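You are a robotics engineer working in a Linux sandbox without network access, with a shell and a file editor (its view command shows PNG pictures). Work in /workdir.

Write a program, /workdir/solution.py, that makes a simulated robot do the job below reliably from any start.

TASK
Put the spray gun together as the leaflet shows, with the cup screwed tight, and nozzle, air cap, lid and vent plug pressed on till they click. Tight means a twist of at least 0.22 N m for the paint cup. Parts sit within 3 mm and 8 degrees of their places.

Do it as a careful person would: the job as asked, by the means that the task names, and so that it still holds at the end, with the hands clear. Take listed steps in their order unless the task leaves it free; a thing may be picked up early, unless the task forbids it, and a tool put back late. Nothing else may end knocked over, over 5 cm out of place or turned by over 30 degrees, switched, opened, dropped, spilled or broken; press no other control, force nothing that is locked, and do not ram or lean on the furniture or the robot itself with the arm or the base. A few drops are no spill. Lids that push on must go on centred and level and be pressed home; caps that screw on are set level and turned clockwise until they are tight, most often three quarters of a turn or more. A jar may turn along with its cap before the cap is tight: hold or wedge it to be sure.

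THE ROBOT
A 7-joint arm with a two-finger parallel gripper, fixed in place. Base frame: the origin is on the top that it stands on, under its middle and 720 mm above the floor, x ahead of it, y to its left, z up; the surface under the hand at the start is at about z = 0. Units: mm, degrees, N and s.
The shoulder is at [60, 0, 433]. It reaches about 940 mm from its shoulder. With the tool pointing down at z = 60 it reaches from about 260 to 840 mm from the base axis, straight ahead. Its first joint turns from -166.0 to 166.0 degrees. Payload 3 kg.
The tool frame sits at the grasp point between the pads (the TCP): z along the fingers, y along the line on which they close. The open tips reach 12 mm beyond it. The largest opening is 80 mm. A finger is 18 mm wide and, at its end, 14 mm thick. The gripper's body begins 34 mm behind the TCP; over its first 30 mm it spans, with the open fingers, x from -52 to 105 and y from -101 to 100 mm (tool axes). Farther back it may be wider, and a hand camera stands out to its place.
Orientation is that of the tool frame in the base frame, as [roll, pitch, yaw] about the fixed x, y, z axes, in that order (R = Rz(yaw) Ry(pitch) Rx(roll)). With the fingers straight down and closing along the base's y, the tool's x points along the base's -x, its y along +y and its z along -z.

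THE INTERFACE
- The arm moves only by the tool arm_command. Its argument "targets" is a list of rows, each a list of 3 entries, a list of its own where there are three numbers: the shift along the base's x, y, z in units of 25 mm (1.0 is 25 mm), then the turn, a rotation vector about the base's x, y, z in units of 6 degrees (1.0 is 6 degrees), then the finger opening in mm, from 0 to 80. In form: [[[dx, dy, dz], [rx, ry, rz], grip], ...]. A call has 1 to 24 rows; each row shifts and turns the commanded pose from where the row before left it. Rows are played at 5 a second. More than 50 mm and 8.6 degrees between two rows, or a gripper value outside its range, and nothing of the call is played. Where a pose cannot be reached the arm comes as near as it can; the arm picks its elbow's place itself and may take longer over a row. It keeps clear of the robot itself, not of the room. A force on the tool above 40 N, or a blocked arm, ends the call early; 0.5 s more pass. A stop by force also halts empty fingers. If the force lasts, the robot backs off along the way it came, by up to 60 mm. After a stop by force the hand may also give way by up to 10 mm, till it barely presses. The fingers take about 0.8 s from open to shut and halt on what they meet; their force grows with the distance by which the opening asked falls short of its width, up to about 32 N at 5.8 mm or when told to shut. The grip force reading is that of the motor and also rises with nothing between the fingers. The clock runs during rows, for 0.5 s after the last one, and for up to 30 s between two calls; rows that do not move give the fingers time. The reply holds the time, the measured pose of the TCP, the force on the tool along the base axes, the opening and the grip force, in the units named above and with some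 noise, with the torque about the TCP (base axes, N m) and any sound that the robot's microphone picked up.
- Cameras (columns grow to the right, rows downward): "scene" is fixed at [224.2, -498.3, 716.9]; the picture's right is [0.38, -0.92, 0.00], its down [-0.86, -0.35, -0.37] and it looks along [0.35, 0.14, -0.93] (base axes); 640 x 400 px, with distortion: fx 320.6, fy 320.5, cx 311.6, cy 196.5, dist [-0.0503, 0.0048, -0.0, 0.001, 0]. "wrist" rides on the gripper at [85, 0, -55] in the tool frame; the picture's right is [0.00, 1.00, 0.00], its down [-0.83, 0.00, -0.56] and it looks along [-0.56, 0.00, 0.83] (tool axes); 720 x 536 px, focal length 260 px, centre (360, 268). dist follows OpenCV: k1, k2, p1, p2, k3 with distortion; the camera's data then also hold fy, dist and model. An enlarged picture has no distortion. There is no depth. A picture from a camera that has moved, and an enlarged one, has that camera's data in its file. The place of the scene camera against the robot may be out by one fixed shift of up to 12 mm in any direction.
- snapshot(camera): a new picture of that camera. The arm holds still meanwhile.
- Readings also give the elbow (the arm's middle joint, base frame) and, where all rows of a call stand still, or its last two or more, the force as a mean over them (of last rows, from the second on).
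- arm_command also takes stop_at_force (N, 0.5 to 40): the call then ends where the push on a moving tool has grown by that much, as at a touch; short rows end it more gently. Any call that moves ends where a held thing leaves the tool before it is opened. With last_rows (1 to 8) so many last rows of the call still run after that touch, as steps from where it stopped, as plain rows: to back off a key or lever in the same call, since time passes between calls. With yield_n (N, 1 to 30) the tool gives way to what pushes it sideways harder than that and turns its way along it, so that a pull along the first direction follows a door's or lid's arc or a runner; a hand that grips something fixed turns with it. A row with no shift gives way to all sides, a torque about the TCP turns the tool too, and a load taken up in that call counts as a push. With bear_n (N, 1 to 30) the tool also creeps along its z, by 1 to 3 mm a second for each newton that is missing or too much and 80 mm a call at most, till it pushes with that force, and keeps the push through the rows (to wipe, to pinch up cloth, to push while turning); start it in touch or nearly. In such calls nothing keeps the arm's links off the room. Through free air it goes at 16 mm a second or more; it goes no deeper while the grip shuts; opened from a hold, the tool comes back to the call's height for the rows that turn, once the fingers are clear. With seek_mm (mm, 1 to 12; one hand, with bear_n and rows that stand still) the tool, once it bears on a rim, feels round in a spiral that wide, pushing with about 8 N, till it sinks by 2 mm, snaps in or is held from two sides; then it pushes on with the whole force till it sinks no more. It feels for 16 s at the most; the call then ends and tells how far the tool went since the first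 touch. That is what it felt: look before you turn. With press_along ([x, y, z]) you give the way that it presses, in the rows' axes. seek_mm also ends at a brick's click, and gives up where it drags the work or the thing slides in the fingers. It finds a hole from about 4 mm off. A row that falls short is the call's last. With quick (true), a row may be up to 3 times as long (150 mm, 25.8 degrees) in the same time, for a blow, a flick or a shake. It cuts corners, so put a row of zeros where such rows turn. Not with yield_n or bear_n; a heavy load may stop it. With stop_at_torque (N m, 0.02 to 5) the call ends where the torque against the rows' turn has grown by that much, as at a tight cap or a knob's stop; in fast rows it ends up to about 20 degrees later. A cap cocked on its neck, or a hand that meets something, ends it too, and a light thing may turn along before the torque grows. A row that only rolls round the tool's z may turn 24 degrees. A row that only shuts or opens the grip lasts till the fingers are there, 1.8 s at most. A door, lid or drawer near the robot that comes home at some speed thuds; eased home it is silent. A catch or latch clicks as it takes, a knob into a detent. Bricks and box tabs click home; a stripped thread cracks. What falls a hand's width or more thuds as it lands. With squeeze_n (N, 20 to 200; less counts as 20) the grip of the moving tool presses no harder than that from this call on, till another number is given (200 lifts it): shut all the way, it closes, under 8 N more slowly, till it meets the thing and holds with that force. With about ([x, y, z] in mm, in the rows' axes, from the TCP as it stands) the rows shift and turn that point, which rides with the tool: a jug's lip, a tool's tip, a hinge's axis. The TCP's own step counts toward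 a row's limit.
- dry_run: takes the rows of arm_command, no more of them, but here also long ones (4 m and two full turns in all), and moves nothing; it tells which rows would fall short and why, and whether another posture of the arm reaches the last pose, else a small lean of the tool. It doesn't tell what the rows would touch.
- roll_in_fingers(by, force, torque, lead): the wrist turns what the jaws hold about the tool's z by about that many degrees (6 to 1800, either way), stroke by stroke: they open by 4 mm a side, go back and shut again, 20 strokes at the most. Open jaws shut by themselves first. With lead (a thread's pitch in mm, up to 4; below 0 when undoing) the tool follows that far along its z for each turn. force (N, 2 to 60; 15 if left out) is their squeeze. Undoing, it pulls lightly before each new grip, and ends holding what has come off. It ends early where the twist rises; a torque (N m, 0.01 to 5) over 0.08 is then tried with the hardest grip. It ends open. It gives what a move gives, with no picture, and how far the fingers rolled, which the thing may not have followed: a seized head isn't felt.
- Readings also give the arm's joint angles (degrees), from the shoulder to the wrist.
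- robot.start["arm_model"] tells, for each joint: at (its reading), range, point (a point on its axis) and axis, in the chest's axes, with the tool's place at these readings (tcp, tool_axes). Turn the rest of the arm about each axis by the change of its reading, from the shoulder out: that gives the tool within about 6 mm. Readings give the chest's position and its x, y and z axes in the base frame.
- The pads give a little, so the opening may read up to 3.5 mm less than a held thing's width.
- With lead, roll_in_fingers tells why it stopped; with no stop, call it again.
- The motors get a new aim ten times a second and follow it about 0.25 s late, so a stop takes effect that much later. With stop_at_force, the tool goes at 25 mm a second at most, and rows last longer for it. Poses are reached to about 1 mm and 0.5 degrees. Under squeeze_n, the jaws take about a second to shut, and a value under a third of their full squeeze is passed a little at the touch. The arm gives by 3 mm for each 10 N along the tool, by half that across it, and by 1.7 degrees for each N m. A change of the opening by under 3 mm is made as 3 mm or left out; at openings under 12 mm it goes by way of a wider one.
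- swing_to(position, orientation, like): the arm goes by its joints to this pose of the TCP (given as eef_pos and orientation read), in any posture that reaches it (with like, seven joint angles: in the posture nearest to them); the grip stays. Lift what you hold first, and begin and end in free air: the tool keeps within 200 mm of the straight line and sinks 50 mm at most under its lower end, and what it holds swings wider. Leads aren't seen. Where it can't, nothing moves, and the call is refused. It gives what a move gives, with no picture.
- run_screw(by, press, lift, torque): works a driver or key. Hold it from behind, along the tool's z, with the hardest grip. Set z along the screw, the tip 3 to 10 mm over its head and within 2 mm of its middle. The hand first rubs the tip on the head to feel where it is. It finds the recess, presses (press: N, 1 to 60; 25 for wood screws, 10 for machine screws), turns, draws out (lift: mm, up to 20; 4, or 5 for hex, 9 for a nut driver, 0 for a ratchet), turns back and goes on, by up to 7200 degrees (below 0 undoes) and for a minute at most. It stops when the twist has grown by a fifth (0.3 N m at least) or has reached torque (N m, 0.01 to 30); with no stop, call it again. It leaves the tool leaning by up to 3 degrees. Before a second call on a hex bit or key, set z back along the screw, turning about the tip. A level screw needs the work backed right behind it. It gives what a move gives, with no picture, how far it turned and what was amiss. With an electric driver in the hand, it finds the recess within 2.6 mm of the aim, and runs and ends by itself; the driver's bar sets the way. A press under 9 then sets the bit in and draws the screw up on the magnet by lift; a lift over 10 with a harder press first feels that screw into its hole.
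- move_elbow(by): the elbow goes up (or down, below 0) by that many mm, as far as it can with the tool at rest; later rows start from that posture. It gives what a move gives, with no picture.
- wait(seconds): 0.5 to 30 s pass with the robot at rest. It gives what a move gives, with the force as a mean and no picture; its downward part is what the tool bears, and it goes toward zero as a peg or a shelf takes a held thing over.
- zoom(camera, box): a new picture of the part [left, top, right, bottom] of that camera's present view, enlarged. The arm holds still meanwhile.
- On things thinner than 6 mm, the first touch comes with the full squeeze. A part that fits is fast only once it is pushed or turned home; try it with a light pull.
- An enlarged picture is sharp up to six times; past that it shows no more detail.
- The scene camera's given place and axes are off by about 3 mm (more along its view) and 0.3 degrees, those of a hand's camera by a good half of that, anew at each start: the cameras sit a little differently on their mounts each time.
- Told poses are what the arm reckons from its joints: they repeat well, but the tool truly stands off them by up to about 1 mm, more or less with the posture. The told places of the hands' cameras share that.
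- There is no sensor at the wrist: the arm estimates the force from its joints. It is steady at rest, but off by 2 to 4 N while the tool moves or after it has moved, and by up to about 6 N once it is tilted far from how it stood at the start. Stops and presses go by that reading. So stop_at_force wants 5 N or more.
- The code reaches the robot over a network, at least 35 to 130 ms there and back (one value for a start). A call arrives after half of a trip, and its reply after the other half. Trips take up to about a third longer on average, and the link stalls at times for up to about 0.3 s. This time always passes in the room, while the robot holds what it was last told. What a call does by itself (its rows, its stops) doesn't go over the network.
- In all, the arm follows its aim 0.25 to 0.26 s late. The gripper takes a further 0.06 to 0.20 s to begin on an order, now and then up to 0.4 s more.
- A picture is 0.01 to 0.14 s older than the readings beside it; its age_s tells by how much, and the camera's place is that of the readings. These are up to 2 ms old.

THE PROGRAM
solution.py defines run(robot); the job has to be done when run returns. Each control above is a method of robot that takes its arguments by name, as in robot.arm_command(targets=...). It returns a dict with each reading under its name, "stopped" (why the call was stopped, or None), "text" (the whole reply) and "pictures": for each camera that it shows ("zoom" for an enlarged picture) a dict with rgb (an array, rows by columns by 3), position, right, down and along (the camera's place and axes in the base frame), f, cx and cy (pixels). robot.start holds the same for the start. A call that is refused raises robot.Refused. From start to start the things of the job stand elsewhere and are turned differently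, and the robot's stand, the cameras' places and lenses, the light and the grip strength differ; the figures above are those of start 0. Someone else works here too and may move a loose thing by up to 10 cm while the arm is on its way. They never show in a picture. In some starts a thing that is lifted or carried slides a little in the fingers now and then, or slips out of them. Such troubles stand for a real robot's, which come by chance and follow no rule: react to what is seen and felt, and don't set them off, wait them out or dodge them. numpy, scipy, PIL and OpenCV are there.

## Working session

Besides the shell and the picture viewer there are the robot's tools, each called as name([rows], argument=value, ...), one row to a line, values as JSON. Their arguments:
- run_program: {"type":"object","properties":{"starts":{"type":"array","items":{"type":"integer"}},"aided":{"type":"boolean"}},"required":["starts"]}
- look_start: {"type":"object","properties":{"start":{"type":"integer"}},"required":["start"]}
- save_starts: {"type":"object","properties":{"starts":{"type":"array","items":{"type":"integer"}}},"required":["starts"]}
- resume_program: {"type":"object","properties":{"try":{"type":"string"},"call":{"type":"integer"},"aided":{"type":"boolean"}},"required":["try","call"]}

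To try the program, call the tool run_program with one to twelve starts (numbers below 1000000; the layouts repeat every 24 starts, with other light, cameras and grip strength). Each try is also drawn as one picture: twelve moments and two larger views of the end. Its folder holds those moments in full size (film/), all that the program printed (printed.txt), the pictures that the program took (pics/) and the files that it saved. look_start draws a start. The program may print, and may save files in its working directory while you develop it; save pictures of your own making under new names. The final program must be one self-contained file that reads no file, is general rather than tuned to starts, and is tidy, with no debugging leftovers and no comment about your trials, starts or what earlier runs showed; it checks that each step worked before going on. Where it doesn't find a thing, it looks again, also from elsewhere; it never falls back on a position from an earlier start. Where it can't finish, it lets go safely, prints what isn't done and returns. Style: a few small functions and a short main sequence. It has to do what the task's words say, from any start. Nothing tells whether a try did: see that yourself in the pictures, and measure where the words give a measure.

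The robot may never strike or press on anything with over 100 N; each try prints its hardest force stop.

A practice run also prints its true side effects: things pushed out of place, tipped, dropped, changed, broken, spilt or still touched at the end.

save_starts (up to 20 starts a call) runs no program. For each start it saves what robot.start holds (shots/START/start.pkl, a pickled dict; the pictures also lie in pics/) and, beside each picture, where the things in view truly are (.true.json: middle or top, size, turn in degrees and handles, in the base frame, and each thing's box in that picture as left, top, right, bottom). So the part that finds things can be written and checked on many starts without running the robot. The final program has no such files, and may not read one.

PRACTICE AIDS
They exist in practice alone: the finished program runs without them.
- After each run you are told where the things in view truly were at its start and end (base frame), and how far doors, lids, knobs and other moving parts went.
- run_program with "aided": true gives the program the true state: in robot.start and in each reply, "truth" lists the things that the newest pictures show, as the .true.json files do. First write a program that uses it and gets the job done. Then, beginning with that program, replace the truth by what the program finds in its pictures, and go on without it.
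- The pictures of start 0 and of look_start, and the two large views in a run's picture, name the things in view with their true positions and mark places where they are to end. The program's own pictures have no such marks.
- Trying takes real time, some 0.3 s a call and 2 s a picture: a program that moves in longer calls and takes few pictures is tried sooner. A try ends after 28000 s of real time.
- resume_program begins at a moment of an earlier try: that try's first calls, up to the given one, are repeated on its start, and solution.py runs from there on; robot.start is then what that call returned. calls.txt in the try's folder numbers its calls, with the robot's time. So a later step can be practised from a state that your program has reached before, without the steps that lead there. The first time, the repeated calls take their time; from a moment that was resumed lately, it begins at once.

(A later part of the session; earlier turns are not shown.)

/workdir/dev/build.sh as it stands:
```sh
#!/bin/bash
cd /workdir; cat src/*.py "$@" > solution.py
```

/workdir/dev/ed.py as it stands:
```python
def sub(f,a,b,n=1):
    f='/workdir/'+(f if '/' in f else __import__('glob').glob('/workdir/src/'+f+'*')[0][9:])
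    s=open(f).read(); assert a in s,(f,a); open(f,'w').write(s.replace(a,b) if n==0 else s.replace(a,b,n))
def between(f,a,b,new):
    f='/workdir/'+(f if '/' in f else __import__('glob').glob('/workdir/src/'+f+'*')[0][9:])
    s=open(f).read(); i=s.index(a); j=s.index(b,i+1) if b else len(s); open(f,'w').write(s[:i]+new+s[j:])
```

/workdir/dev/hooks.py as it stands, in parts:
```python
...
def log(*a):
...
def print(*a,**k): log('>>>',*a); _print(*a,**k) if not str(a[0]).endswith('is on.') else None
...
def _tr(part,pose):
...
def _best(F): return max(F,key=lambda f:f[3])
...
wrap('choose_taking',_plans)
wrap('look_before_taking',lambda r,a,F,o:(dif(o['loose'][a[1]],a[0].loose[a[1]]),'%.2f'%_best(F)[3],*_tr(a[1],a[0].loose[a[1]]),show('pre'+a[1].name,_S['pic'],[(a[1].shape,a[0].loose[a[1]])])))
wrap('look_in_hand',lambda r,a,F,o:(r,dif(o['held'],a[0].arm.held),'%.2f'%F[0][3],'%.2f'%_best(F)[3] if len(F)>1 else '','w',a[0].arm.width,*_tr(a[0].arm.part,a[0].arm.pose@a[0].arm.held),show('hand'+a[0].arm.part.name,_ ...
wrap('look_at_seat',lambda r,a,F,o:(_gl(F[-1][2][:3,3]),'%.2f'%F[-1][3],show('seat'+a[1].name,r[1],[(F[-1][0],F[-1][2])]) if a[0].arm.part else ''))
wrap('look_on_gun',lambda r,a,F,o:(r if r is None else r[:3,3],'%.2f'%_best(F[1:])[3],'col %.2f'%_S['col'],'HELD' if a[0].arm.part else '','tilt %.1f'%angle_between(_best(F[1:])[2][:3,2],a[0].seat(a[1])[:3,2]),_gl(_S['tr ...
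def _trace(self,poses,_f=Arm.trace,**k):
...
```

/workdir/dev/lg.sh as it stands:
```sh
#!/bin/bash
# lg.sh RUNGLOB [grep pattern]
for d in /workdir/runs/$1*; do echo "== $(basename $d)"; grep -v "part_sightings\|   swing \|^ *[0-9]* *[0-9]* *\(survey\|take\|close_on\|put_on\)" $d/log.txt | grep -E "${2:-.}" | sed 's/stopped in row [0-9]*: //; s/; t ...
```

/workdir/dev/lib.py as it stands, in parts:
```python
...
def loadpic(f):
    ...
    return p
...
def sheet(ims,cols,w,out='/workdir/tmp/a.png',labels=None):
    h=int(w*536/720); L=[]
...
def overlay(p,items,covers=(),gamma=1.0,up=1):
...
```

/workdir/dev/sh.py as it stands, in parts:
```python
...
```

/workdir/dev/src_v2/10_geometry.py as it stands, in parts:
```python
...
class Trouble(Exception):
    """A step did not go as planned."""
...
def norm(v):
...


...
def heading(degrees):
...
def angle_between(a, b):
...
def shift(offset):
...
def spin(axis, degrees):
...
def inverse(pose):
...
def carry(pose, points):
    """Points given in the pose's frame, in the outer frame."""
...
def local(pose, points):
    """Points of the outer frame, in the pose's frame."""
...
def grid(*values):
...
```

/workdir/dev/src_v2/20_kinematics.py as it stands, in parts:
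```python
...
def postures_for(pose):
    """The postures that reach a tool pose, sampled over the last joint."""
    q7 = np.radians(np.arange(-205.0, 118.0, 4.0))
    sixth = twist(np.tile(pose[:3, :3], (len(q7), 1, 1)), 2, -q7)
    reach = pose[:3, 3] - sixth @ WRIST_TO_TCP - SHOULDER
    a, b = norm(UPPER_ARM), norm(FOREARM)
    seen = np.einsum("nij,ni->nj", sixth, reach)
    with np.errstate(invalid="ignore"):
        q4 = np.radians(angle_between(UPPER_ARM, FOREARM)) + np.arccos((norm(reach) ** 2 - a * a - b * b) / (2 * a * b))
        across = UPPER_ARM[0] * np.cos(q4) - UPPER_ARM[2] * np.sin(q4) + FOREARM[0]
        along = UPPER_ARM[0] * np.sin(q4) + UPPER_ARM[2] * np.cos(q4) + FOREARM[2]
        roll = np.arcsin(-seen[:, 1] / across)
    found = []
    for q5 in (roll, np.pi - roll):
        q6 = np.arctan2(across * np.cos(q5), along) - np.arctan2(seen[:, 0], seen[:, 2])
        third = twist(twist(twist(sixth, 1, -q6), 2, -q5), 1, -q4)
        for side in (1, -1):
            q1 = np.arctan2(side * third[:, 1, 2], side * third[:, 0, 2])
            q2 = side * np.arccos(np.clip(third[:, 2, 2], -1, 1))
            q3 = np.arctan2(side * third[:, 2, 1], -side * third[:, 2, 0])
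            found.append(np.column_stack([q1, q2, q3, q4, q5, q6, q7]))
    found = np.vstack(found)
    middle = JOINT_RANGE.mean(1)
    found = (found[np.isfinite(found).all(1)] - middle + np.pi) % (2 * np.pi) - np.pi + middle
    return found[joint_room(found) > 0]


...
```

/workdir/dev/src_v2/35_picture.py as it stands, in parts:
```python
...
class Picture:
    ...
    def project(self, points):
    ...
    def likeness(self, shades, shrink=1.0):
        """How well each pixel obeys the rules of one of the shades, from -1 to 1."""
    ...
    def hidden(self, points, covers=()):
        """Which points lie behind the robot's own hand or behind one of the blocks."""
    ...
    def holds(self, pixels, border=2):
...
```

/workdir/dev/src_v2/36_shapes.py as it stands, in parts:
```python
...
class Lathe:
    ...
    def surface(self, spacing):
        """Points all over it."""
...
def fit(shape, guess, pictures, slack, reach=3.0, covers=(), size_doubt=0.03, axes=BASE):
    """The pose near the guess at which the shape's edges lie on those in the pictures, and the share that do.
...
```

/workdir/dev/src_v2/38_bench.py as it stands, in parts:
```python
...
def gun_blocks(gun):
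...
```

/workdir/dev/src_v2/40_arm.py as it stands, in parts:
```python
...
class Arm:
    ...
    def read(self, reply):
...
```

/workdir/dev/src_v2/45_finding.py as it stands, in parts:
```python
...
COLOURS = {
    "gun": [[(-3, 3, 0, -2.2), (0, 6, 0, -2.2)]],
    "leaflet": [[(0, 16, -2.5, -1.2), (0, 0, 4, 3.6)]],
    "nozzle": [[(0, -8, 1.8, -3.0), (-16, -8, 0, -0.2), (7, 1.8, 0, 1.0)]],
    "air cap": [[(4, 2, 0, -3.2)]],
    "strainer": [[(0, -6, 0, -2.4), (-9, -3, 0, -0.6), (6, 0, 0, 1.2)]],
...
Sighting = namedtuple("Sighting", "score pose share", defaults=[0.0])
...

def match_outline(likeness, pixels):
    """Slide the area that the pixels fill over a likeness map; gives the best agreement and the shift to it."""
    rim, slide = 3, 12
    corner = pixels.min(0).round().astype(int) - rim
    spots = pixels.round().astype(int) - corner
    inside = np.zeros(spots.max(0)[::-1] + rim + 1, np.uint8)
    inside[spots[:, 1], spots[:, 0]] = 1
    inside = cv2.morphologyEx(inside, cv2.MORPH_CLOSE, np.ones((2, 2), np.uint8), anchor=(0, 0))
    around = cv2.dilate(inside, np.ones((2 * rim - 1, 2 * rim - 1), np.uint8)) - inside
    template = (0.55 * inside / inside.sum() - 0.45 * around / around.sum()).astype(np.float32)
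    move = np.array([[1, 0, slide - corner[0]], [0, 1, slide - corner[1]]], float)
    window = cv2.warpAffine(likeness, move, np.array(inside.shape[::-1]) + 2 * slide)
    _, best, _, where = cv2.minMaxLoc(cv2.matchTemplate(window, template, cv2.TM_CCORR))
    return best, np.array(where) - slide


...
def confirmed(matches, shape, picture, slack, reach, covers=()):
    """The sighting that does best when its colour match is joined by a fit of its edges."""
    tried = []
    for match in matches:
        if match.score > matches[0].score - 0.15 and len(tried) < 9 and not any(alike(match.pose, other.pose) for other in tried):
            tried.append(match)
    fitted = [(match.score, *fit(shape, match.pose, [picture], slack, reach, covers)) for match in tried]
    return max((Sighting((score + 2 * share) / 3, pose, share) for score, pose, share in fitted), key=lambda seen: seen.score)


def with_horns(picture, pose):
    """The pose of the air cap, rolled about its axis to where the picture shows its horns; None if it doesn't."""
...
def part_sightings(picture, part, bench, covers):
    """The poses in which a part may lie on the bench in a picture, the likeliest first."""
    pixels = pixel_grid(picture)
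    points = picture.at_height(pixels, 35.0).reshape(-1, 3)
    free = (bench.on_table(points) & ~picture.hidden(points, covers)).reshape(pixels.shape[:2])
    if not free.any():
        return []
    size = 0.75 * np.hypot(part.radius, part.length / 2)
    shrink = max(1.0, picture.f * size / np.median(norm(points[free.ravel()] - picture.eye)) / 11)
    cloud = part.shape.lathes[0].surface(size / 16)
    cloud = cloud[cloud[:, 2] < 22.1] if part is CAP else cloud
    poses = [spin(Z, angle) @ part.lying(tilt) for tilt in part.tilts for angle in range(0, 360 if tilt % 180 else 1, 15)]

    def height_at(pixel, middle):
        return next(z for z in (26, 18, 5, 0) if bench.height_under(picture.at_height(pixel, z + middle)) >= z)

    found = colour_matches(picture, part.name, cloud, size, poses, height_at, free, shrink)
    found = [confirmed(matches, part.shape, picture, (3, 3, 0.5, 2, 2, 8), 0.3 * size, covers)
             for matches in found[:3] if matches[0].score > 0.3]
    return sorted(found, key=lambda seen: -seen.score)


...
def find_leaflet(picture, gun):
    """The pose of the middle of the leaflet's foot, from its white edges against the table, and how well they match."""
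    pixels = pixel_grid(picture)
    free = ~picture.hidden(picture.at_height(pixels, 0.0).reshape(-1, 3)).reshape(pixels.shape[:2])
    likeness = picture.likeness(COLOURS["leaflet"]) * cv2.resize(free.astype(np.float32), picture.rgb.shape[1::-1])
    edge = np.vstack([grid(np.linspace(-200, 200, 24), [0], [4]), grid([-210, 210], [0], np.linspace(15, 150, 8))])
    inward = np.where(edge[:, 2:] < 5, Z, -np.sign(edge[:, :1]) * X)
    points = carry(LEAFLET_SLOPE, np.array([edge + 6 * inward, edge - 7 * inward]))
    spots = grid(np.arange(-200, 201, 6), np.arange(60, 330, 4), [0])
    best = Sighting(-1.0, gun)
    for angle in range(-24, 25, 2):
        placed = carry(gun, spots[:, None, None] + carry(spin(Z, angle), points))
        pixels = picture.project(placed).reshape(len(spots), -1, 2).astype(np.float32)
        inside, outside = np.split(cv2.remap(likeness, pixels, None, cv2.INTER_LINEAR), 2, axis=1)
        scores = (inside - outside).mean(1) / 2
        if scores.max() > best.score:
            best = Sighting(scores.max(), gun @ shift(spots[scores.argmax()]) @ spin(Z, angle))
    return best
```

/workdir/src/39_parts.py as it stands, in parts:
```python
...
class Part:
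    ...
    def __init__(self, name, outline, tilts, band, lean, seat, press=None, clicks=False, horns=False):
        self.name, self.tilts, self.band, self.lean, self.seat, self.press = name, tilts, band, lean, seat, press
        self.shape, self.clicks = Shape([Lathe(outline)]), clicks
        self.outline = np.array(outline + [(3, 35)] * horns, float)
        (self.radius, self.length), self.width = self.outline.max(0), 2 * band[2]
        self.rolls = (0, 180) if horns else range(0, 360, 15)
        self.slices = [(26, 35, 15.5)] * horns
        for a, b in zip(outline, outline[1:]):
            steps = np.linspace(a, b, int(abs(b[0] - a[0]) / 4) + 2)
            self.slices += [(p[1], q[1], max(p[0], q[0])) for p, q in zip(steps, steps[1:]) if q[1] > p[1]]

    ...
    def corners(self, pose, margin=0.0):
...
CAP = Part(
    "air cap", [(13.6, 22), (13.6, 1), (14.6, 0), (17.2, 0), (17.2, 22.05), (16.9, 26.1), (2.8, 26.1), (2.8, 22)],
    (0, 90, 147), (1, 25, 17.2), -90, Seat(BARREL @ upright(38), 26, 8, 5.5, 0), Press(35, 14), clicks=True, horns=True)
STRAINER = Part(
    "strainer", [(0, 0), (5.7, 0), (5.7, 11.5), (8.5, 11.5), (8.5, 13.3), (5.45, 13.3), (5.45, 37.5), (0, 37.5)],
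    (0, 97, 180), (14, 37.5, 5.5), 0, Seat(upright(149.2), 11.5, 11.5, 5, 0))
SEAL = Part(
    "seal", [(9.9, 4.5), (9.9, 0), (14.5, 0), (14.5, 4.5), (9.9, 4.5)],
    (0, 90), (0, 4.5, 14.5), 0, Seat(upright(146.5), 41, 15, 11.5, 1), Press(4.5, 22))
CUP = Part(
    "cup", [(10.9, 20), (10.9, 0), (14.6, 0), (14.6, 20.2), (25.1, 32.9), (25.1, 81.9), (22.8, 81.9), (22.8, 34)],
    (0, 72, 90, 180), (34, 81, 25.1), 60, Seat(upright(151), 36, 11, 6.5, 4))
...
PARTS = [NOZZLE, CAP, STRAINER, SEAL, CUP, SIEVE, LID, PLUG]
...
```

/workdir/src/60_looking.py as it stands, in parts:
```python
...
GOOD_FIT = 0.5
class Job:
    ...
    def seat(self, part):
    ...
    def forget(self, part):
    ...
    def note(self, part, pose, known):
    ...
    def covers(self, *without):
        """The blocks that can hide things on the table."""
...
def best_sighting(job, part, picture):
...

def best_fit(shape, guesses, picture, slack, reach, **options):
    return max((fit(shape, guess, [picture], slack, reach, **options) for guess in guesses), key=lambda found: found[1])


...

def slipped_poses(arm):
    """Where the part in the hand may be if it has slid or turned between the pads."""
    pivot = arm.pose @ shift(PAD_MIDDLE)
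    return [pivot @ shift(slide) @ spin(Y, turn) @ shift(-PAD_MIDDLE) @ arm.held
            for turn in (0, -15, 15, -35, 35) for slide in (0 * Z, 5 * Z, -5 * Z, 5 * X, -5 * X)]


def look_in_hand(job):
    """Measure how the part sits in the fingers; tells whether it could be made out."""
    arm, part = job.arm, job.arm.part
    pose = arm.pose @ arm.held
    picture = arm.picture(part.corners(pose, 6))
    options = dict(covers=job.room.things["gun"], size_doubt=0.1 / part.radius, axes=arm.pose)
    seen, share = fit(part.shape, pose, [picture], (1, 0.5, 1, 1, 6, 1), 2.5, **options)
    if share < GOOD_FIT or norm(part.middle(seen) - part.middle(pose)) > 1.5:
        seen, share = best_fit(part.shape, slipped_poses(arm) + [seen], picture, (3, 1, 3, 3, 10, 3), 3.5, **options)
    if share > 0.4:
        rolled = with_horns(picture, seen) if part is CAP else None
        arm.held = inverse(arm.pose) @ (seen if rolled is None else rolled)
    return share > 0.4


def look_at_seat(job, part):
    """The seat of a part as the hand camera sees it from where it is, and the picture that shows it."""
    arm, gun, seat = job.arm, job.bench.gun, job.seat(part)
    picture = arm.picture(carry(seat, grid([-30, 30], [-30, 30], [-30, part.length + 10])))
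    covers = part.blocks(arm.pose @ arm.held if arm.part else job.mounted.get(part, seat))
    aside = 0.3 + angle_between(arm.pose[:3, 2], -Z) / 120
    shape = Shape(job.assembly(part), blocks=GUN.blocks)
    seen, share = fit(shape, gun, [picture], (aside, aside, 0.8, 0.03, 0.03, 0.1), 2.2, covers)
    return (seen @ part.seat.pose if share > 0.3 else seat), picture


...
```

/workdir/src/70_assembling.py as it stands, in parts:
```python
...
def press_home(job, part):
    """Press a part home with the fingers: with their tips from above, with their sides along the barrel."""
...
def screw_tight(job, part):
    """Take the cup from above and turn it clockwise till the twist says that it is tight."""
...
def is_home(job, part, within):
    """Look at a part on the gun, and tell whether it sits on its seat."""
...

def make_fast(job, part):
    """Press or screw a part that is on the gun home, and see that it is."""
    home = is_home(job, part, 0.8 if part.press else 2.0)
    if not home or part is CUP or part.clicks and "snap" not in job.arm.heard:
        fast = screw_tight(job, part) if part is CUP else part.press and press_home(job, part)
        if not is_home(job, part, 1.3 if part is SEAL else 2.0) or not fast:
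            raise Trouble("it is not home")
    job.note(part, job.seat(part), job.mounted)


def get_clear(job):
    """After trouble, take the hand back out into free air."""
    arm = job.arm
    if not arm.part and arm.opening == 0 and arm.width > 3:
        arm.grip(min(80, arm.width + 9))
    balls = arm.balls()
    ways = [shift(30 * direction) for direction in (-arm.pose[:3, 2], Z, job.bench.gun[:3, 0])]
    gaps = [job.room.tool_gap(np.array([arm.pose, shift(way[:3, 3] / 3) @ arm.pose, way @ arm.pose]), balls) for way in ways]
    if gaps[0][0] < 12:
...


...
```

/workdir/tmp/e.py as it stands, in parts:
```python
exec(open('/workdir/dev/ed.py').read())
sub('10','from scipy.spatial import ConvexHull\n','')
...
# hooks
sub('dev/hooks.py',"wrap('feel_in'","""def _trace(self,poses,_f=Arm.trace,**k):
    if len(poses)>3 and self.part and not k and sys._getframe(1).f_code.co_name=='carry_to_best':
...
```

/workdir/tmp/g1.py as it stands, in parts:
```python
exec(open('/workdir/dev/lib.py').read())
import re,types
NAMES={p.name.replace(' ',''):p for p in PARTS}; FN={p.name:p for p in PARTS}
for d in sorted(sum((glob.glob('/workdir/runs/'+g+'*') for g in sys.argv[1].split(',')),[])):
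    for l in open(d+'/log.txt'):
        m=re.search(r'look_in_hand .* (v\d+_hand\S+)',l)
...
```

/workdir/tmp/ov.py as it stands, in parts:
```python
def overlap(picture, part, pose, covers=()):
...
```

```bash
cd /workdir; export OMP_NUM_THREADS=1 OPENBLAS_NUM_THREADS=1; cat > tmp/e1.py <<'EOF'
exec(open('/workdir/dev/ed.py').read())
sub('45','def match_outline','''def overlap(picture, part, pose, covers):
    """How well the area that a part fills at a pose agrees with the patch of its colour, from 0 to 1."""
    distance = norm(part.middle(pose) - picture.eye)
    shrink = max(1.0, picture.f * part.size / 20 / distance)
    seen = picture.likeness(COLOURS[part.name], shrink) > 0
    pixels = picture.project(carry(pose, part.cloud))
    columns, rows = np.minimum((pixels[picture.holds(pixels)] + 0.5) / shrink, np.array(seen.shape[::-1]) - 1).astype(int).T
    inside = np.zeros(seen.shape, np.uint8)
    inside[rows, columns] = 1
    inside = cv2.morphologyEx(inside, cv2.MORPH_CLOSE, np.ones((3, 3), np.uint8))
    rows, columns = np.nonzero(cv2.dilate(inside, np.ones((13, 13), np.uint8)))
    rays = picture.rays((np.column_stack([columns, rows]) + 0.5) * shrink - 0.5)
    free = ~picture.hidden(picture.eye + distance * rays, covers)
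    inside, seen = inside[rows, columns][free] > 0, seen[rows, columns][free]
    return (inside & seen).sum() / max((inside | seen).sum(), 1)


def sighting(picture, part, guess, slack, reach, covers, doubt=0.0, **options):
    """A part fitted to a picture from a guess, scored by its edges and its colour, less the doubt about the guess."""
    pose, share = fit(part.shape, guess, [picture], slack, reach, covers, **options)
    return Sighting(share + 0.5 * overlap(picture, part, pose, covers) - doubt, pose, share)


def best(sightings):
    return max(sightings, key=lambda seen: seen.score)


def match_outline''')
sub('45','''    _, best, _, where = cv2.minMaxLoc(cv2.matchTemplate(window, template, cv2.TM_CCORR))
    return best, np''','''    _, score, _, where = cv2.minMaxLoc(cv2.matchTemplate(window, template, cv2.TM_CCORR))
    return score, np''')
sub('45','return max((Sighting((score + 2 * share) / 3, pose, share) for score, pose, share in fitted), key=lambda seen: seen.score)','return best(Sighting((score + 2 * share) / 3, pose, share) for score, pose, share in fitted)')
sub('45','''    size = 0.75 * np.hypot(part.radius, part.length / 2)
    shrink = max(1.0, picture.f * size / np.median(norm(points[free.ravel()] - picture.eye)) / 11)
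    cloud = part.shape.lathes[0].surface(size / 16)
    cloud = cloud[cloud[:, 2] < 22.1] if part is CAP else cloud
''','''    shrink = max(1.0, picture.f * part.size / np.median(norm(points[free.ravel()] - picture.eye)) / 11)
''')
sub('45','part.name, cloud, size, poses, height_at, free, shrink)\n    found = [confirmed(matches, part.shape, picture, (3, 3, 0.5, 2, 2, 8), 0.3 * size','part.name, part.cloud[::2], part.size, poses, height_at, free, shrink)\n    found = [confirmed(matches, part.shape, picture, (3, 3, 0.5, 2, 2, 8), 0.3 * part.size')
sub('45','''    best = Sighting(-1.0, gun)
''','''    found = []
''')
sub('45','''        if scores.max() > best.score:
            best = Sighting(scores.max(), gun @ shift(spots[scores.argmax()]) @ spin(Z, angle))
    return best''','''        found.append(Sighting(scores.max(), gun @ shift(spots[scores.argmax()]) @ spin(Z, angle)))
    return best(found)''')
sub('39','''        self.rolls =''','''        self.size = 0.75 * np.hypot(self.radius, self.length / 2)
        self.cloud = self.shape.lathes[0].surface(self.size / 28)
        self.cloud = self.cloud[self.cloud[:, 2] < 22.1] if horns else self.cloud
        self.rolls =''')
between('60','def best_fit(','def slipped_poses','''def grounded(part, pose, height, eye):
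    """The pose, moved along the line of sight till the part's lowest point is at that height."""
    sight = part.middle(pose) - eye
    return shift(sight / sight[2] * (height - carry(pose, part.skin)[:, 2].min())) @ pose


def leaning_too(picture, part, pose, covers):
    """The best fit near a pose, which may also be that the part leans on something."""
    middle, height = part.middle(pose), carry(pose, part.skin)[:, 2].min()
    found = [sighting(picture, part, pose, (2, 2, 0.3, 1, 1, 4), 3.5, covers)]
    for tilt, side in grid((12, 26), range(0, 360, 45)):
        guess = grounded(part, shift(middle) @ spin(heading(side), tilt) @ shift(-middle) @ pose, height, picture.eye)
        seen = sighting(picture, part, guess, (2, 2, 0.5, 6, 6, 6), 3.5, covers, doubt=0.08)
        found.append(seen._replace(pose=grounded(part, seen.pose, height, picture.eye)))
    return best(found)


def look_before_taking(job, part):
    """Bring the pose of a loose part up to date, with the hand right over it."""
    arm, pose = job.arm, job.loose[part]
    picture = arm.picture(part.corners(pose, 6))
    seen = leaning_too(picture, part, pose, job.covers(part))
    if seen.share < GOOD_FIT:
        picture = arm.picture(part.corners(pose, 45))
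        seen = best_sighting(job, part, picture)
        seen = leaning_too(picture, part, seen.pose, job.covers(part)) if seen.score > 0.4 else seen
        if seen.share < GOOD_FIT:
            job.forget(part)
            raise Trouble("it is no longer where it was")
    rolled = with_horns(picture, seen.pose) if part is CAP else None
    job.note(part, seen.pose if rolled is None else rolled, job.loose)


''')
between('60','def look_in_hand','def look_at_seat','''def look_in_hand(job):
    """Measure how the part sits in the fingers; tells whether it could be made out."""
    arm, part = job.arm, job.arm.part
    pose = arm.pose @ arm.held
    picture = arm.picture(part.corners(pose, 6))
    options = dict(covers=job.room.things["gun"], size_doubt=0.1 / part.radius, axes=arm.pose)
    seen = sighting(picture, part, pose, (1, 0.5, 1, 1, 6, 1), 2.5, **options)
    doubt = 0.06 if seen.share > GOOD_FIT and norm(part.middle(seen.pose) - part.middle(pose)) < 1.5 else -0.03
    seen = best([seen] + [sighting(picture, part, guess, (3, 1, 3, 3, 10, 3), 3.5, doubt=doubt, **options)
                          for guess in slipped_poses(arm) + [seen.pose]])
    if seen.share > 0.4:
        rolled = with_horns(picture, seen.pose) if part is CAP else None
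        arm.held = inverse(arm.pose) @ (seen.pose if rolled is None else rolled)
    return seen.share > 0.4


''')
between('70','def make_fast','def get_clear','''def make_fast(job, part):
    """Press or screw a part that is on the gun home, and see that it is."""
    home = is_home(job, part, 0.8 if part.press else 2.0)
    if not home or part is CUP or part.press and "snap" not in job.arm.heard:
        fast = screw_tight(job, part) if part is CUP else part.press and press_home(job, part)
        if not is_home(job, part, 1.3 if part is SEAL else 2.0) or not fast:
            raise Trouble("it is not home")
    job.note(part, job.seat(part), job.mounted)


''')
EOF
python3 tmp/e1.py; cat > tmp/g2.py <<'EOF'
exec(open('/workdir/dev/lib.py').read())
import re,types
NAMES={p.name.replace(' ',''):p for p in PARTS}
R={}
for d in sorted(sum((glob.glob('/workdir/runs/'+g+'*') for g in sys.argv[1].split(',')),[])):
    for l in open(d+'/log.txt'):
        m=re.search(r'err \[(.*?)\] (v\d+_(pre|hand)(\w+))',l)
        if not m: continue
        part=NAMES[m.group(4)]; p=loadpic(d+'/'+m.group(2)+'.pkl'); err=np.array(m.group(1).split(),float); old=p.items[0]
        t=time.time()
        if m.group(3)=='pre': s=leaning_too(p,part,old,gun_blocks(p.gun)); new=s.pose
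        else:
            job=types.SimpleNamespace(room=types.SimpleNamespace(things=dict(gun=gun_blocks(p.gun))))
            job.arm=types.SimpleNamespace(part=part,pose=p.tool,held=inverse(p.tool)@old,picture=lambda *a:p)
            look_in_hand(job); new=p.tool@job.arm.held
        dm=part.middle(new)-part.middle(old); da=angle_between(new[:3,2],old[:3,2])
        if norm(dm)>1 or da>2: print(d[14:],m.group(2),'err',err,'->',err+dm,'%.1f deg'%da,'%.1fs'%(time.time()-t),flush=True)
EOF
python3 tmp/g2.py 027
```

```text
027_start1 v022_handstrainer err [ 0.53 -0.98 -0.74] -> [ 1.8  -1.07  1.4 ] 0.8 deg 0.6s
027_start1 v053_handlid err [-1.11 -0.05 -0.63] -> [-0.3  -0.87 -0.06] 0.0 deg 0.9s
027_start4 v024_handstrainer err [ 0.79  2.22 -0.25] -> [1.24 2.69 2.14] 1.0 deg 0.6s
027_start4 v040_handcup err [ 0.36  0.44 -1.19] -> [ 0.86  1.32 -0.68] 0.1 deg 1.1s
027_start7 v034_preseal err [ 0.03 -2.01 -4.73] -> [ 0.19 -0.85 -0.85] 16.0 deg 0.5s
027_start7 v035_handseal err [ 0.24 -1.03 -5.88] -> [ 0.41 -0.45 -0.45] 10.3 deg 0.7s
027_start7 v036_handseal err [ 0.45 -3.4  -4.34] -> [ 1.1  -0.7   0.07] 10.2 deg 0.8s
027_start9 v039_handcup err [-11.   -11.23  -0.27] -> [-8.35 -8.56 -0.45] 0.6 deg 1.6s
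```

```bash
cd /workdir; export OMP_NUM_THREADS=1 OPENBLAS_NUM_THREADS=1; cat > tmp/g3.py <<'EOF'
exec(open('/workdir/dev/lib.py').read())
import types
ims=[]
for f in ('027_start1/v022_handstrainer','027_start4/v024_handstrainer','027_start6/v0??_handstrainer'):
    p=loadpic(sorted(glob.glob('/workdir/runs/'+f+'.pkl'))[0]); part=STRAINER; old=p.items[0]
    o=dict(covers=gun_blocks(p.gun),size_doubt=0.1/part.radius,axes=p.tool)
    s=sighting(p,part,old,(1,.5,1,1,6,1),2.5,**o)
    arm=types.SimpleNamespace(pose=p.tool,held=inverse(p.tool)@old)
    l=best([sighting(p,part,g,(3,1,3,3,10,3),3.5,**o) for g in slipped_poses(arm)])
    print(s.score,s.share,local(p.tool,s.pose[:3,3]),l.score,l.share,local(p.tool,l.pose[:3,3]))
    ims+=[overlay(p,[(part.shape,s.pose)],gamma=.8),overlay(p,[(part.shape,l.pose)],gamma=.8)]
ims=[im[100:436,135:585] for im in ims]
sheet(ims,2,620)
EOF
python3 tmp/g3.py
```

```text
1.0749931228510907 0.6751786516080481 [-15.31  -0.62  25.83] 1.1648512635426513 0.7792424074540905 [-13.33  -0.03  24.85]
1.1938086866060826 0.8335145689590239 [-24.83   0.46  25.97] 1.2824015433006828 0.9355807340521279 [-22.79  -0.2   24.94]
1.1389432157897599 0.7815238609510502 [-0.73  0.11 29.57] 1.1456118030334965 0.7895806746288273 [-0.76  0.1  29.63]
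```

View /workdir/tmp/a.png

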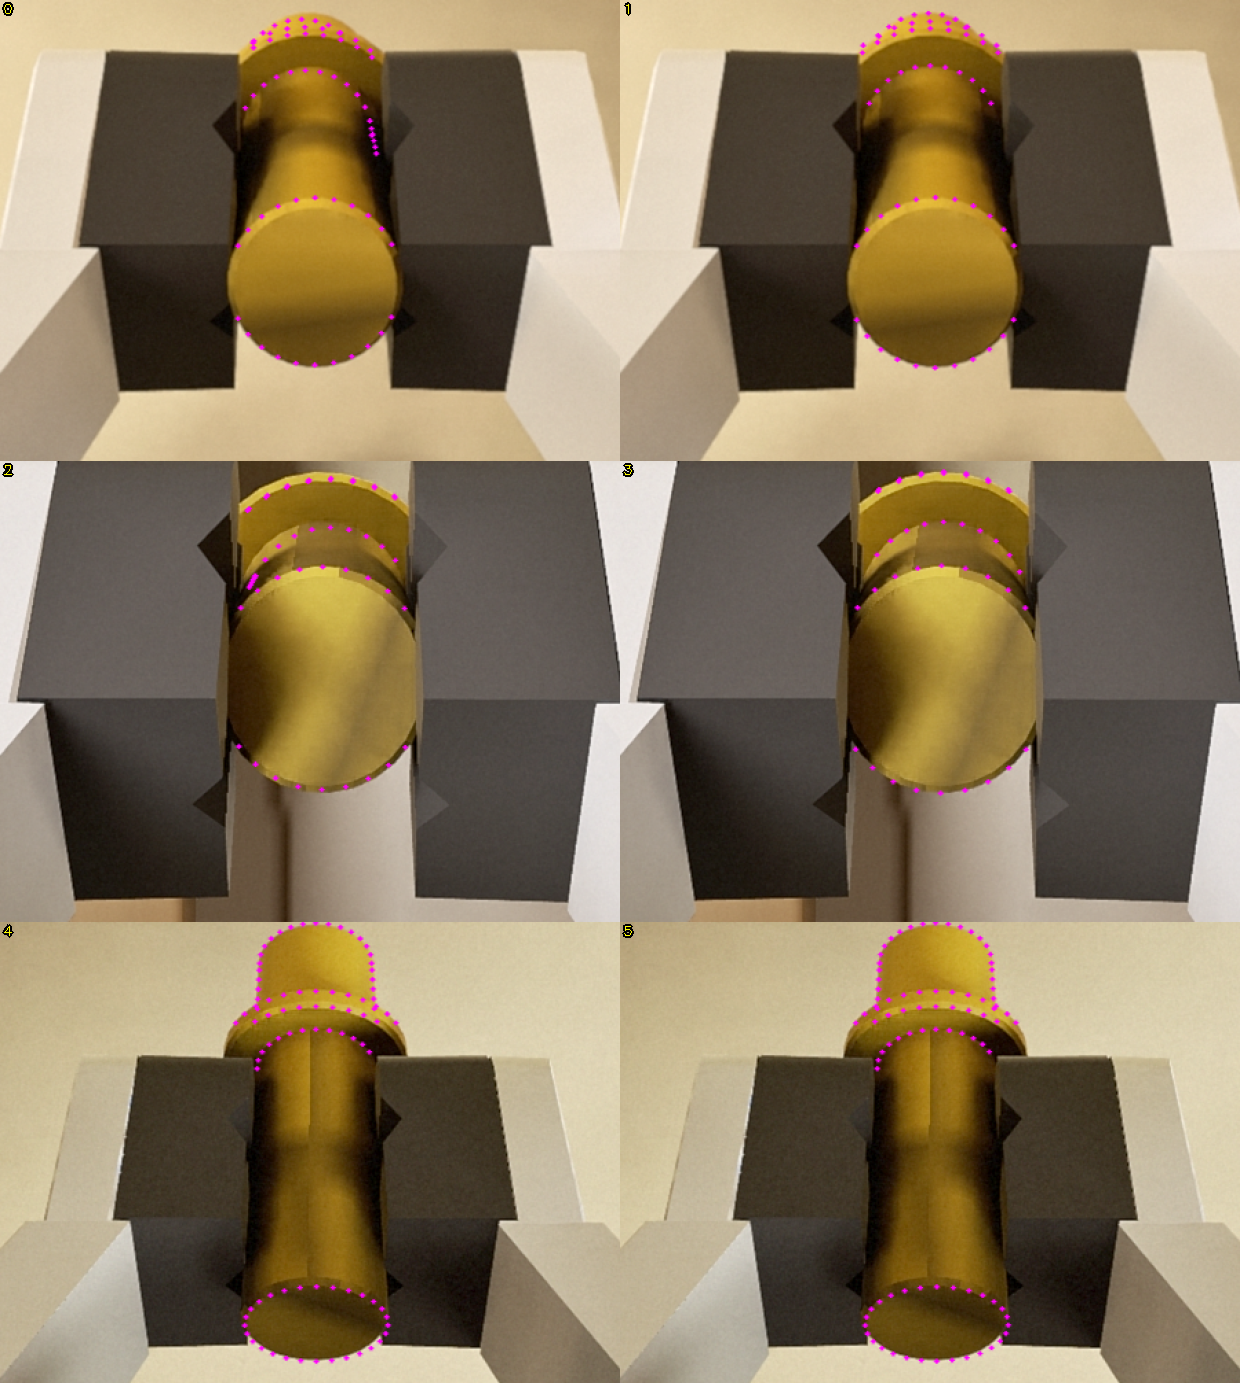

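```bash
cd /workdir; cat > tmp/e1.py <<'EOF'
exec(open('/workdir/dev/ed.py').read())
sub('dev/hooks.py',"[(a[0].arm.part.shape,_best(F)[2])])))","[(a[0].arm.part.shape,a[0].arm.pose@a[0].arm.held)])))")
sub('dev/hooks.py',"'%.2f'%_best(F)[3],*_tr(a[1],a[0].loose[a[1]])","'%.2f %.2f'%(F[0][3],_best(F)[3]),*_tr(a[1],a[0].loose[a[1]])")
sub('dev/hooks.py',"'tilt %.1f'%angle_between(_best(F[1:])[2][:3,2],a[0].seat(a[1])[:3,2])","'tilt %.1f'%(angle_between(r[:3,2],Z) if r is not None else -1)")
sub('dev/hooks.py',"[(_best(F[1:])[0],_best(F[1:])[2]),","[(_best(F[1:])[0],_best(F[1:])[2] if r is None else F[0][2]@a[1].seat.pose@r),")
EOF
python3 tmp/e1.py; dev/build.sh dev/hooks.py; python3 -c "import solution"
```

```text
(no output)
```

run_program(starts=[10,11,12,13,14,15], aided=true)

```text
start 10: the program ran to its end; ended at 696 s after 442 calls; force stops 0; side effects: none; picture: runs/028_start10/film.png
truly, at the start (base frame, mm): paint strainer middle [444.0, -173.0, 19.0], turned -111.0 degrees; cup seal middle [759.0, -253.0, 21.0], turned -158.0 degrees; cup sieve middle [127.0, -485.0, 16.0], turned 135.0 degrees; fluid nozzle middle [237.0, -277.0, 28.0], turned -90.0 degrees; air cap middle [161.0, -278.0, 35.0], turned 0.0 degrees; paint cup middle [592.0, -180.0, 24.0], turned 111.0 degrees; cup lid middle [85.0, -349.0, 18.0], turned -15.0 degrees; vent plug middle [529.0, -372.0, 8.0], turned 29.0 degrees; spray gun leaflet middle [491.0, -528.0, 133.0], turned 175.0 degrees
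truly, at the end (base frame, mm): cup seal middle [451.0, -298.0, 149.0], turned -153.0 degrees; air cap middle [395.0, -298.0, 125.0], turned 90.0 degrees; paint cup middle [450.0, -298.0, 192.0], turned -152.0 degrees; cup lid middle [450.0, -298.0, 243.0], turned -10.0 degrees; vent plug middle [450.0, -298.0, 263.0], turned -5.0 degrees

start 11: the program ran to its end; ended at 730 s after 452 calls; force stops 0; side effects: none; picture: runs/028_start11/film.png
truly, at the start (base frame, mm): paint strainer middle [213.0, 352.0, 19.0], turned 55.0 degrees; cup seal middle [92.0, 230.0, 21.0], turned 20.0 degrees; cup sieve middle [806.0, 177.0, 16.0], turned -65.0 degrees; fluid nozzle middle [613.0, 227.0, 28.0], turned 90.0 degrees; air cap middle [690.0, 228.0, 35.0], turned 180.0 degrees; paint cup middle [370.0, 374.0, 24.0], turned 171.0 degrees; cup lid middle [630.0, 328.0, 18.0], turned 62.0 degrees; vent plug middle [277.0, 248.0, 13.0], turned 162.0 degrees; spray gun leaflet middle [455.0, 541.0, 133.0], turned -1.0 degrees
truly, at the end (base frame, mm): cup seal middle [401.0, 248.0, 149.0], turned 21.0 degrees; air cap middle [456.0, 248.0, 125.0], turned -91.0 degrees; paint cup middle [400.0, 248.0, 192.0], turned -80.0 degrees; cup lid middle [400.0, 248.0, 243.0], turned 63.0 degrees; vent plug middle [400.0, 248.0, 263.0], turned -140.0 degrees

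start 12: the program ran to its end; ended at 755 s after 460 calls; force stops 1, the hardest at 40 N; side effects: none; picture: runs/028_start12/film.png
truly, at the start (base frame, mm): paint strainer middle [709.0, 519.0, 19.0], turned -112.0 degrees; cup seal middle [652.0, 375.0, 21.0], turned -125.0 degrees; cup sieve middle [273.0, 204.0, 16.0], turned 164.0 degrees; fluid nozzle middle [364.0, 42.0, 28.0], turned -45.0 degrees; air cap middle [310.0, -12.0, 35.0], turned 45.0 degrees; paint cup middle [591.0, 106.0, 24.0], turned 57.0 degrees; cup lid middle [337.0, 271.0, 18.0], turned 56.0 degrees; vent plug middle [767.0, 305.0, 8.0], turned 70.0 degrees
truly, at the end (base frame, mm): cup seal middle [530.0, 178.0, 149.0], turned -136.0 degrees; air cap middle [490.0, 139.0, 125.0], turned 135.0 degrees; paint cup middle [529.0, 178.0, 192.0], turned -40.0 degrees; cup lid middle [529.0, 178.0, 243.0], turned 52.0 degrees; vent plug middle [529.0, 178.0, 264.0], turned 121.0 degrees; spray gun leaflet middle [807.0, 73.0, 133.0], turned -136.0 degrees
Trouble with the seal: it is not in the fingers.

start 13: the program ran to its end; ended at 727 s after 456 calls; force stops 0; side effects: none; picture: runs/028_start13/film.png
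truly, at the start (base frame, mm): paint strainer middle [342.0, -109.0, 19.0], turned -67.0 degrees; cup seal middle [309.0, 87.0, 29.0], turned 45.0 degrees; cup sieve middle [490.0, 412.0, 16.0], turned 178.0 degrees; fluid nozzle middle [626.0, 453.0, 28.0], turned 135.0 degrees; air cap middle [680.0, 508.0, 35.0], turned -135.0 degrees; paint cup middle [488.0, 162.0, 24.0], turned -24.0 degrees; cup lid middle [742.0, 343.0, 18.0], turned 52.0 degrees; vent plug middle [352.0, 350.0, 8.0], turned 9.0 degrees
truly, at the end (base frame, mm): cup seal middle [461.0, 318.0, 149.0], turned 42.0 degrees; air cap middle [500.0, 356.0, 125.0], turned -45.0 degrees; paint cup middle [461.0, 317.0, 192.0], turned -35.0 degrees; cup lid middle [461.0, 317.0, 243.0], turned 52.0 degrees; vent plug middle [461.0, 317.0, 263.0], turned -3.0 degrees; spray gun leaflet middle [217.0, 483.0, 133.0], turned 38.0 degrees
Trouble with the nozzle: it is not home.

start 14: the program ran to its end; ended at 735 s after 479 calls; force stops 0; side effects: none; picture: runs/028_start14/film.png
truly, at the start (base frame, mm): paint strainer middle [486.0, 323.0, 19.0], turned -111.0 degrees; cup seal middle [182.0, 74.0, 21.0], turned 47.0 degrees; cup sieve middle [438.0, 171.0, 16.0], turned 49.0 degrees; fluid nozzle middle [555.0, 453.0, 28.0], turned 135.0 degrees; air cap middle [609.0, 508.0, 35.0], turned -135.0 degrees; paint cup middle [212.0, 288.0, 24.0], turned 98.0 degrees; cup lid middle [433.0, 524.0, 18.0], turned -128.0 degrees; vent plug middle [368.0, 214.0, 8.0], turned -122.0 degrees; spray gun leaflet middle [131.0, 494.0, 133.0], turned 49.0 degrees
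truly, at the end (base frame, mm): cup seal middle [391.0, 318.0, 149.0], turned 50.0 degrees; air cap middle [429.0, 356.0, 125.0], turned 137.0 degrees; paint cup middle [390.0, 317.0, 192.0], turned -104.0 degrees; cup lid middle [390.0, 317.0, 243.0], turned -134.0 degrees; vent plug middle [390.0, 317.0, 263.0], turned -70.0 degrees; spray gun leaflet middle [131.0, 494.0, 133.0], turned 49.0 degrees

start 15: the program ran to its end; ended at 720 s after 469 calls; force stops 0; side effects: none; picture: runs/028_start15/film.png
truly, at the start (base frame, mm): paint strainer middle [387.0, 149.0, 24.0], turned -13.0 degrees; cup seal middle [191.0, 97.0, 21.0], turned -8.0 degrees; cup sieve middle [576.0, 13.0, 16.0], turned -10.0 degrees; fluid nozzle middle [713.0, 127.0, 28.0], turned 90.0 degrees; air cap middle [790.0, 128.0, 35.0], turned 180.0 degrees; paint cup middle [487.0, 274.0, 24.0], turned -178.0 degrees; cup lid middle [590.0, 265.0, 18.0], turned 15.0 degrees; vent plug middle [493.0, 65.0, 8.0], turned -74.0 degrees; spray gun leaflet middle [426.0, 443.0, 133.0], turned -6.0 degrees
truly, at the end (base frame, mm): cup sieve middle [500.0, 147.0, 231.0], turned -14.0 degrees; air cap middle [556.0, 148.0, 125.0], turned -90.0 degrees; paint cup middle [500.0, 148.0, 192.0], turned -127.0 degrees; cup lid middle [500.0, 148.0, 243.0], turned 10.0 degrees; vent plug middle [540.0, -52.0, 8.0], turned 30.0 degrees; spray gun leaflet middle [426.0, 443.0, 133.0], turned -6.0 degrees
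Trouble with the sieve: it is not in the fingers.
Trouble with the vent plug: it has slipped in the fingers.
Trouble with the vent plug: it has slipped in the fingers.
Trouble with the vent plug: it has slipped in the fingers.
Trouble with the vent plug: it has slipped in the fingers.
Trouble with the vent plug: it has slipped in the fingers.
Trouble with the vent plug: it has slipped in the fingers.
Trouble with the vent plug: it has slipped in the fingers.
Stopped, as the vent plug would not go on. Not done: vent plug.
```

```bash
cd /workdir; dev/lg.sh 028_start15 '.' 190 | grep -v "identify" | awk '/lid is on/{f=1} f' | head -36;  dev/lg.sh 028_start13 '.' 190 | grep -v "identify" | awk '/choose_taking noz/{f=1} /nozzle is on/{f=0} f' | head -50
```

```text
 396 619 >>> The lid is on.
 396 619 choose_taking vent plug direct c6.2 lean 98 tilt 8 open 12 held [16.95 -0. 8.03] at [-7. -82. 8.] 1.7s
 400 626 look_before_taking [0.55 -0.18 0.01 0.23 0.07 0.81] 0.82 0.85 err [-0.16 -0.36 -0.4 ] v065_preventplug 0.8s
 414 642 look_in_hand True [0.43 0.63 -0.4 -0.01 -1.39 -0.13] 0.83 0.85 w 14.4 err [-0.79 -0.62 0.19] v066_handventplug 0.8s
 415 647 carry 20 top 362 [-76. 65. 68. 131. 32. 67. -128.] off [0. 0. -0. 0. 0. 0. -0.]
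 418 650 look_in_hand True [-5.72 -0.05 -6.61 0.16 26.2 0.4 ] 0.29 0.41 w 14.4 err [0.69 -3.4 2.41] v067_handventplug 0.9s
 418 650 >>> Trouble with the vent plug: it has slipped in the fingers.
 418 650 get_clear
 421 653 look_in_hand True [5.64 0.1 5.69 -0.08 -25.96 -0.34] 0.41 0.79 w 14.4 err [-0.3 -0.66 -1.16] v068_handventplug 0.7s
 422 656 carry 7 top 362 [-76. 65. 68. 130. 31. 67. -128.] off [0. 1. -0. -0. -1. 0. 0.]
 425 658 look_in_hand False [0. 0. 0. 0. 0. 0.] 0.35 0.37 w 14.4 err [-0.42 -0.96 -0.45] v069_handventplug 0.8s
 425 658 >>> Trouble with the vent plug: it has slipped in the fingers.
 425 658 get_clear
 428 662 look_in_hand True [-0.17 -0.11 0.28 -0.01 -0.22 -0.05] 0.77 0.77 w 14.4 err [-0.28 -1.55 -1.06] v070_handventplug 0.9s
 429 665 carry 7 top 362 [-76. 65. 68. 130. 32. 67. -129.] off [0. -0. -0. -0. 1. 0. -0.]
 432 667 look_in_hand False [0. 0. 0. 0. 0. 0.] 0.30 0.38 w 14.4 err [-0.06 -0.72 -1.16] v071_handventplug 0.8s
 432 667 >>> Trouble with the vent plug: it has slipped in the fingers.
 432 667 get_clear
 435 671 look_in_hand True [-0.28 -0.16 -0.04 -0. -0.06 -0.04] 0.78 0.78 w 14.4 err [0.31 -0.66 -0.39] v072_handventplug 0.8s
 436 674 carry 7 top 362 [-76. 65. 68. 130. 31. 67. -129.] off [-0. 1. -0. -0. -0. 0. 0.]
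 439 676 look_in_hand False [0. 0. 0. 0. 0. 0.] 0.32 0.37 w 14.4 err [-0.6 -1.27 -0.29] v073_handventplug 0.7s
 439 676 >>> Trouble with the vent plug: it has slipped in the fingers.
 439 676 get_clear
 442 680 look_in_hand True [-0.12 0.23 -0.38 -0. -0.16 -0.02] 0.76 0.77 w 14.4 err [-0.31 -1.03 -0.31] v074_handventplug 0.7s
 443 682 carry 7 top 362 [-76. 64. 68. 130. 32. 67. -129.] off [0. 0. -1. -0. 0. 0. -0.]
 446 684 look_in_hand False [0. 0. 0. 0. 0. 0.] 0.28 0.39 w 14.4 err [-0.59 -1.24 0.08] v075_handventplug 0.8s
 446 684 >>> Trouble with the vent plug: it has slipped in the fingers.
 446 684 get_clear
 449 688 look_in_hand True [0.17 -0.01 0.32 0.11 0.06 0.09] 0.81 0.81 w 14.4 err [-0.56 -1.1 -0.76] v076_handventplug 0.8s
 450 691 carry 7 top 362 [-76. 64. 68. 130. 32. 67. -129.] off [0. 1. -0. -0. -0. -0. 0.]
 453 694 look_in_hand False [0. 0. 0. 0. 0. 0.] 0.36 0.37 w 14.4 err [0.07 -1.31 -0.98] v077_handventplug 0.8s
 453 694 >>> Trouble with the vent plug: it has slipped in the fingers.
 453 694 get_clear
 456 697 look_in_hand True [0.11 -0.26 0.09 0.11 -0.05 0.07] 0.77 0.77 w 14.4 err [-0.11 -1.38 -0.89] v078_handventplug 0.7s
 457 700 carry 5 top 363 [-75. 64. 68. 130. 32. 68. -129.] off [0. 1. -0. -1. -1. 0. 0.]
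 460 702 look_in_hand False [0. 0. 0. 0. 0. 0.] 0.32 0.39 w 14.4 err [0.34 -1.23 -1.03] v079_handventplug 0.7s
 34 46 choose_taking nozzle direct c2.1 lean -90 tilt 0 open 12 held [-14.22 0. 7.2 ] at [213. -20. 27.] 1.8s
 37 56 look_before_taking [0.07 -0.65 0.01 -0.31 0.32 0.29] 0.80 0.81 err [1.09 -0.3 -0.75] v007_prenozzle 0.7s
 51 71 look_in_hand True [-0.15 0.69 -0.31 -0.01 -1.02 0.46] 0.71 0.73 w 17.6 err [0.26 -0.27 -0.08] v008_handnozzle 0.8s
 52 74 carry 9 top 133 [30. 38. 10. 113. -12. 29. -178.] off [0. -0. -0. 0. 0. 0. -0.]
 55 76 look_in_hand True [-0.15 0.11 -0.42 0. 0.24 -0.08] 0.75 0.77 w 17.6 err [0.62 -0.46 -0.23] v009_handnozzle 0.8s
 57 78 look_at_seat [-0.02 -0.2 0.36] 0.76 v010_seatnozzle 0.2s
 64 86 . {'stop_at_force': 8} at [58.64 0.91 132.8 ] F [-1.06 -0.78 -0.5 ] w 17.6 FSTOP []
 65 89 . {'stop_at_force': 15} at [55.32 0.69 135.7 ] F [-1.77 -0.5 2.8 ] w 17.5 FSTOP []
 67 90 look_at_seat [0. -0.16 0.01] 0.81 v011_seatnozzle 0.2s
 67 90 look_on_gun [-0.02 -0.03 4.12] 0.73 col 0.65 HELD tilt 7.3 [3.68 0.55 2. ] v012_onnozzle 0.8s
 67 90 feel_in True 0.8s
 73 96 look_at_seat [-0.01 -0.29 0.12] 0.74 0.2s
 73 96 look_on_gun [0.04 -0.04 4.45] 0.66 col 0.68 tilt 7.2 [3.68 0.55 2. ] v013_onnozzle 0.3s
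 81 106 . {'stop_at_force': 7} at [71.02 0.28 128.1 ] F [-0.14 0.14 -0.7 ] w 14.0 FSTOP []
 82 110 . {'stop_at_force': 24} at [70.67 0.35 129.4 ] F [1.06 -0.07 -0.8 ] w 14.0 FSTOP []
 83 114 . {'stop_at_force': 32} at [68.69 0.49 129.7 ] F [-1.56 0.14 0.3 ] w 14.0 FSTOP ['heard: snap']
 86 118 press_home False heard: snap 0.1s
 89 120 look_at_seat [-0.31 -0.53 -0.05] 0.72 0.2s
 89 120 look_on_gun [-0.04 -0.1 0.93] 0.70 col 0.70 tilt 3.9 [0.14 1.26 1. ] v014_onnozzle 0.3s
 89 120 >>> Trouble with the nozzle: it is not home.
 89 120 get_clear
 91 122 look_at_seat [-0.31 -0.51 -0.02] 0.74 0.2s
 91 122 look_on_gun [-0.04 -0.1 0.91] 0.69 col 0.69 tilt 3.8 [0.14 1.26 1. ] v015_onnozzle 0.3s
 93 123 look_at_seat [-0.3 -0.52 -0.09] 0.74 0.2s
 93 123 look_on_gun [-0.03 -0.09 0.89] 0.70 col 0.69 tilt 3.8 [0.14 1.26 1. ] v016_onnozzle 0.3s
 102 135 . {'stop_at_force': 7} at [66.71 0.06 128.2 ] F [0.99 0.28 -0.1 ] w 13.4 FSTOP []
 103 138 . {'stop_at_force': 24} at [65.64 0.56 128.7 ] F [1.77 0.64 -1.1 ] w 13.6 FSTOP []
 106 142 press_home True heard: snap 0.0s
 108 143 look_at_seat [-0.04 -0.19 0.53] 0.75 0.2s
 108 143 look_on_gun [-0.13 -0.02 0.48] 0.65 col 0.67 tilt 0.9 [-0.56 0.55 0. ] v017_onnozzle 0.3s
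```

```bash
cd /workdir; python3 dev/ins.py 028 'S|\||plug' | cut -c1-200; python3 dev/sh.py 028_start15 'v*handvent*,v*prevent*' 4 340
```

```text
028_10 seal F8:172.8 S[-1.3,0.0,-4.9]:167.6 F15:165.9 v7.43/0.78 t2.6 T0,1,7 ok
028_10 vent plug F8:276.3 F15:272.7 v1.88/0.97 t0.5 T0,-0,3 ok
028_11 vent plug F8:274.2 F15:269.3* v2.52/0.99 t0.5 T1,1,1 ok
028_12 strainer F8:188.6 S[1.6,0.9,-0.4]:178.2 v-0.02/0.84 t2.7 T-0,-0,0 ok
028_12 seal F8:159.4 F15:159.1 v-2.08/0.76 t9.3 T-0,-0,0 | F8:160.6 F15:159.2 v-4.07/0.85 t7.9 T-0,-0,0 ok
028_12 vent plug F8:278.7 F15:276.4 v4.94/0.96 t0.4 T-0,-0,5 ok
028_13 strainer F8:188.1 S[-0.7,-1.0,-0.1]:178.1 v1.04/0.71 t1.4 T-1,-0,0 ok
028_13 seal F8:173.5 S[-1.0,0.4,-6.8]:166.7 F15:165.3 v5.95/0.73 t2.5 T0,1,6 ok
028_13 vent plug F8:277.0 F15:274.5 v6.35/0.96 t2.2 T-0,1,4 | F8:278.2 F15:278.2 v11.97/0.94 t0.5 T2,-2,8 | F8:277.0 F15:272.0 v0.99/0.96 t0.4 T-0,1,2 ok
028_14 strainer F8:187.3 S[-0.7,-0.6,-10.3]:176.9 v0.25/0.81 t0.6 T-0,-0,0 ok
028_14 vent plug F8:277.4 F15:273.7 v1.99/0.97 t0.1 T-1,0,3 ok
028_15 vent plug
028_15 vent plug
028_15 vent plug
028_15 vent plug
028_15 vent plug
028_15 vent plug
028_15 vent plug
15
```

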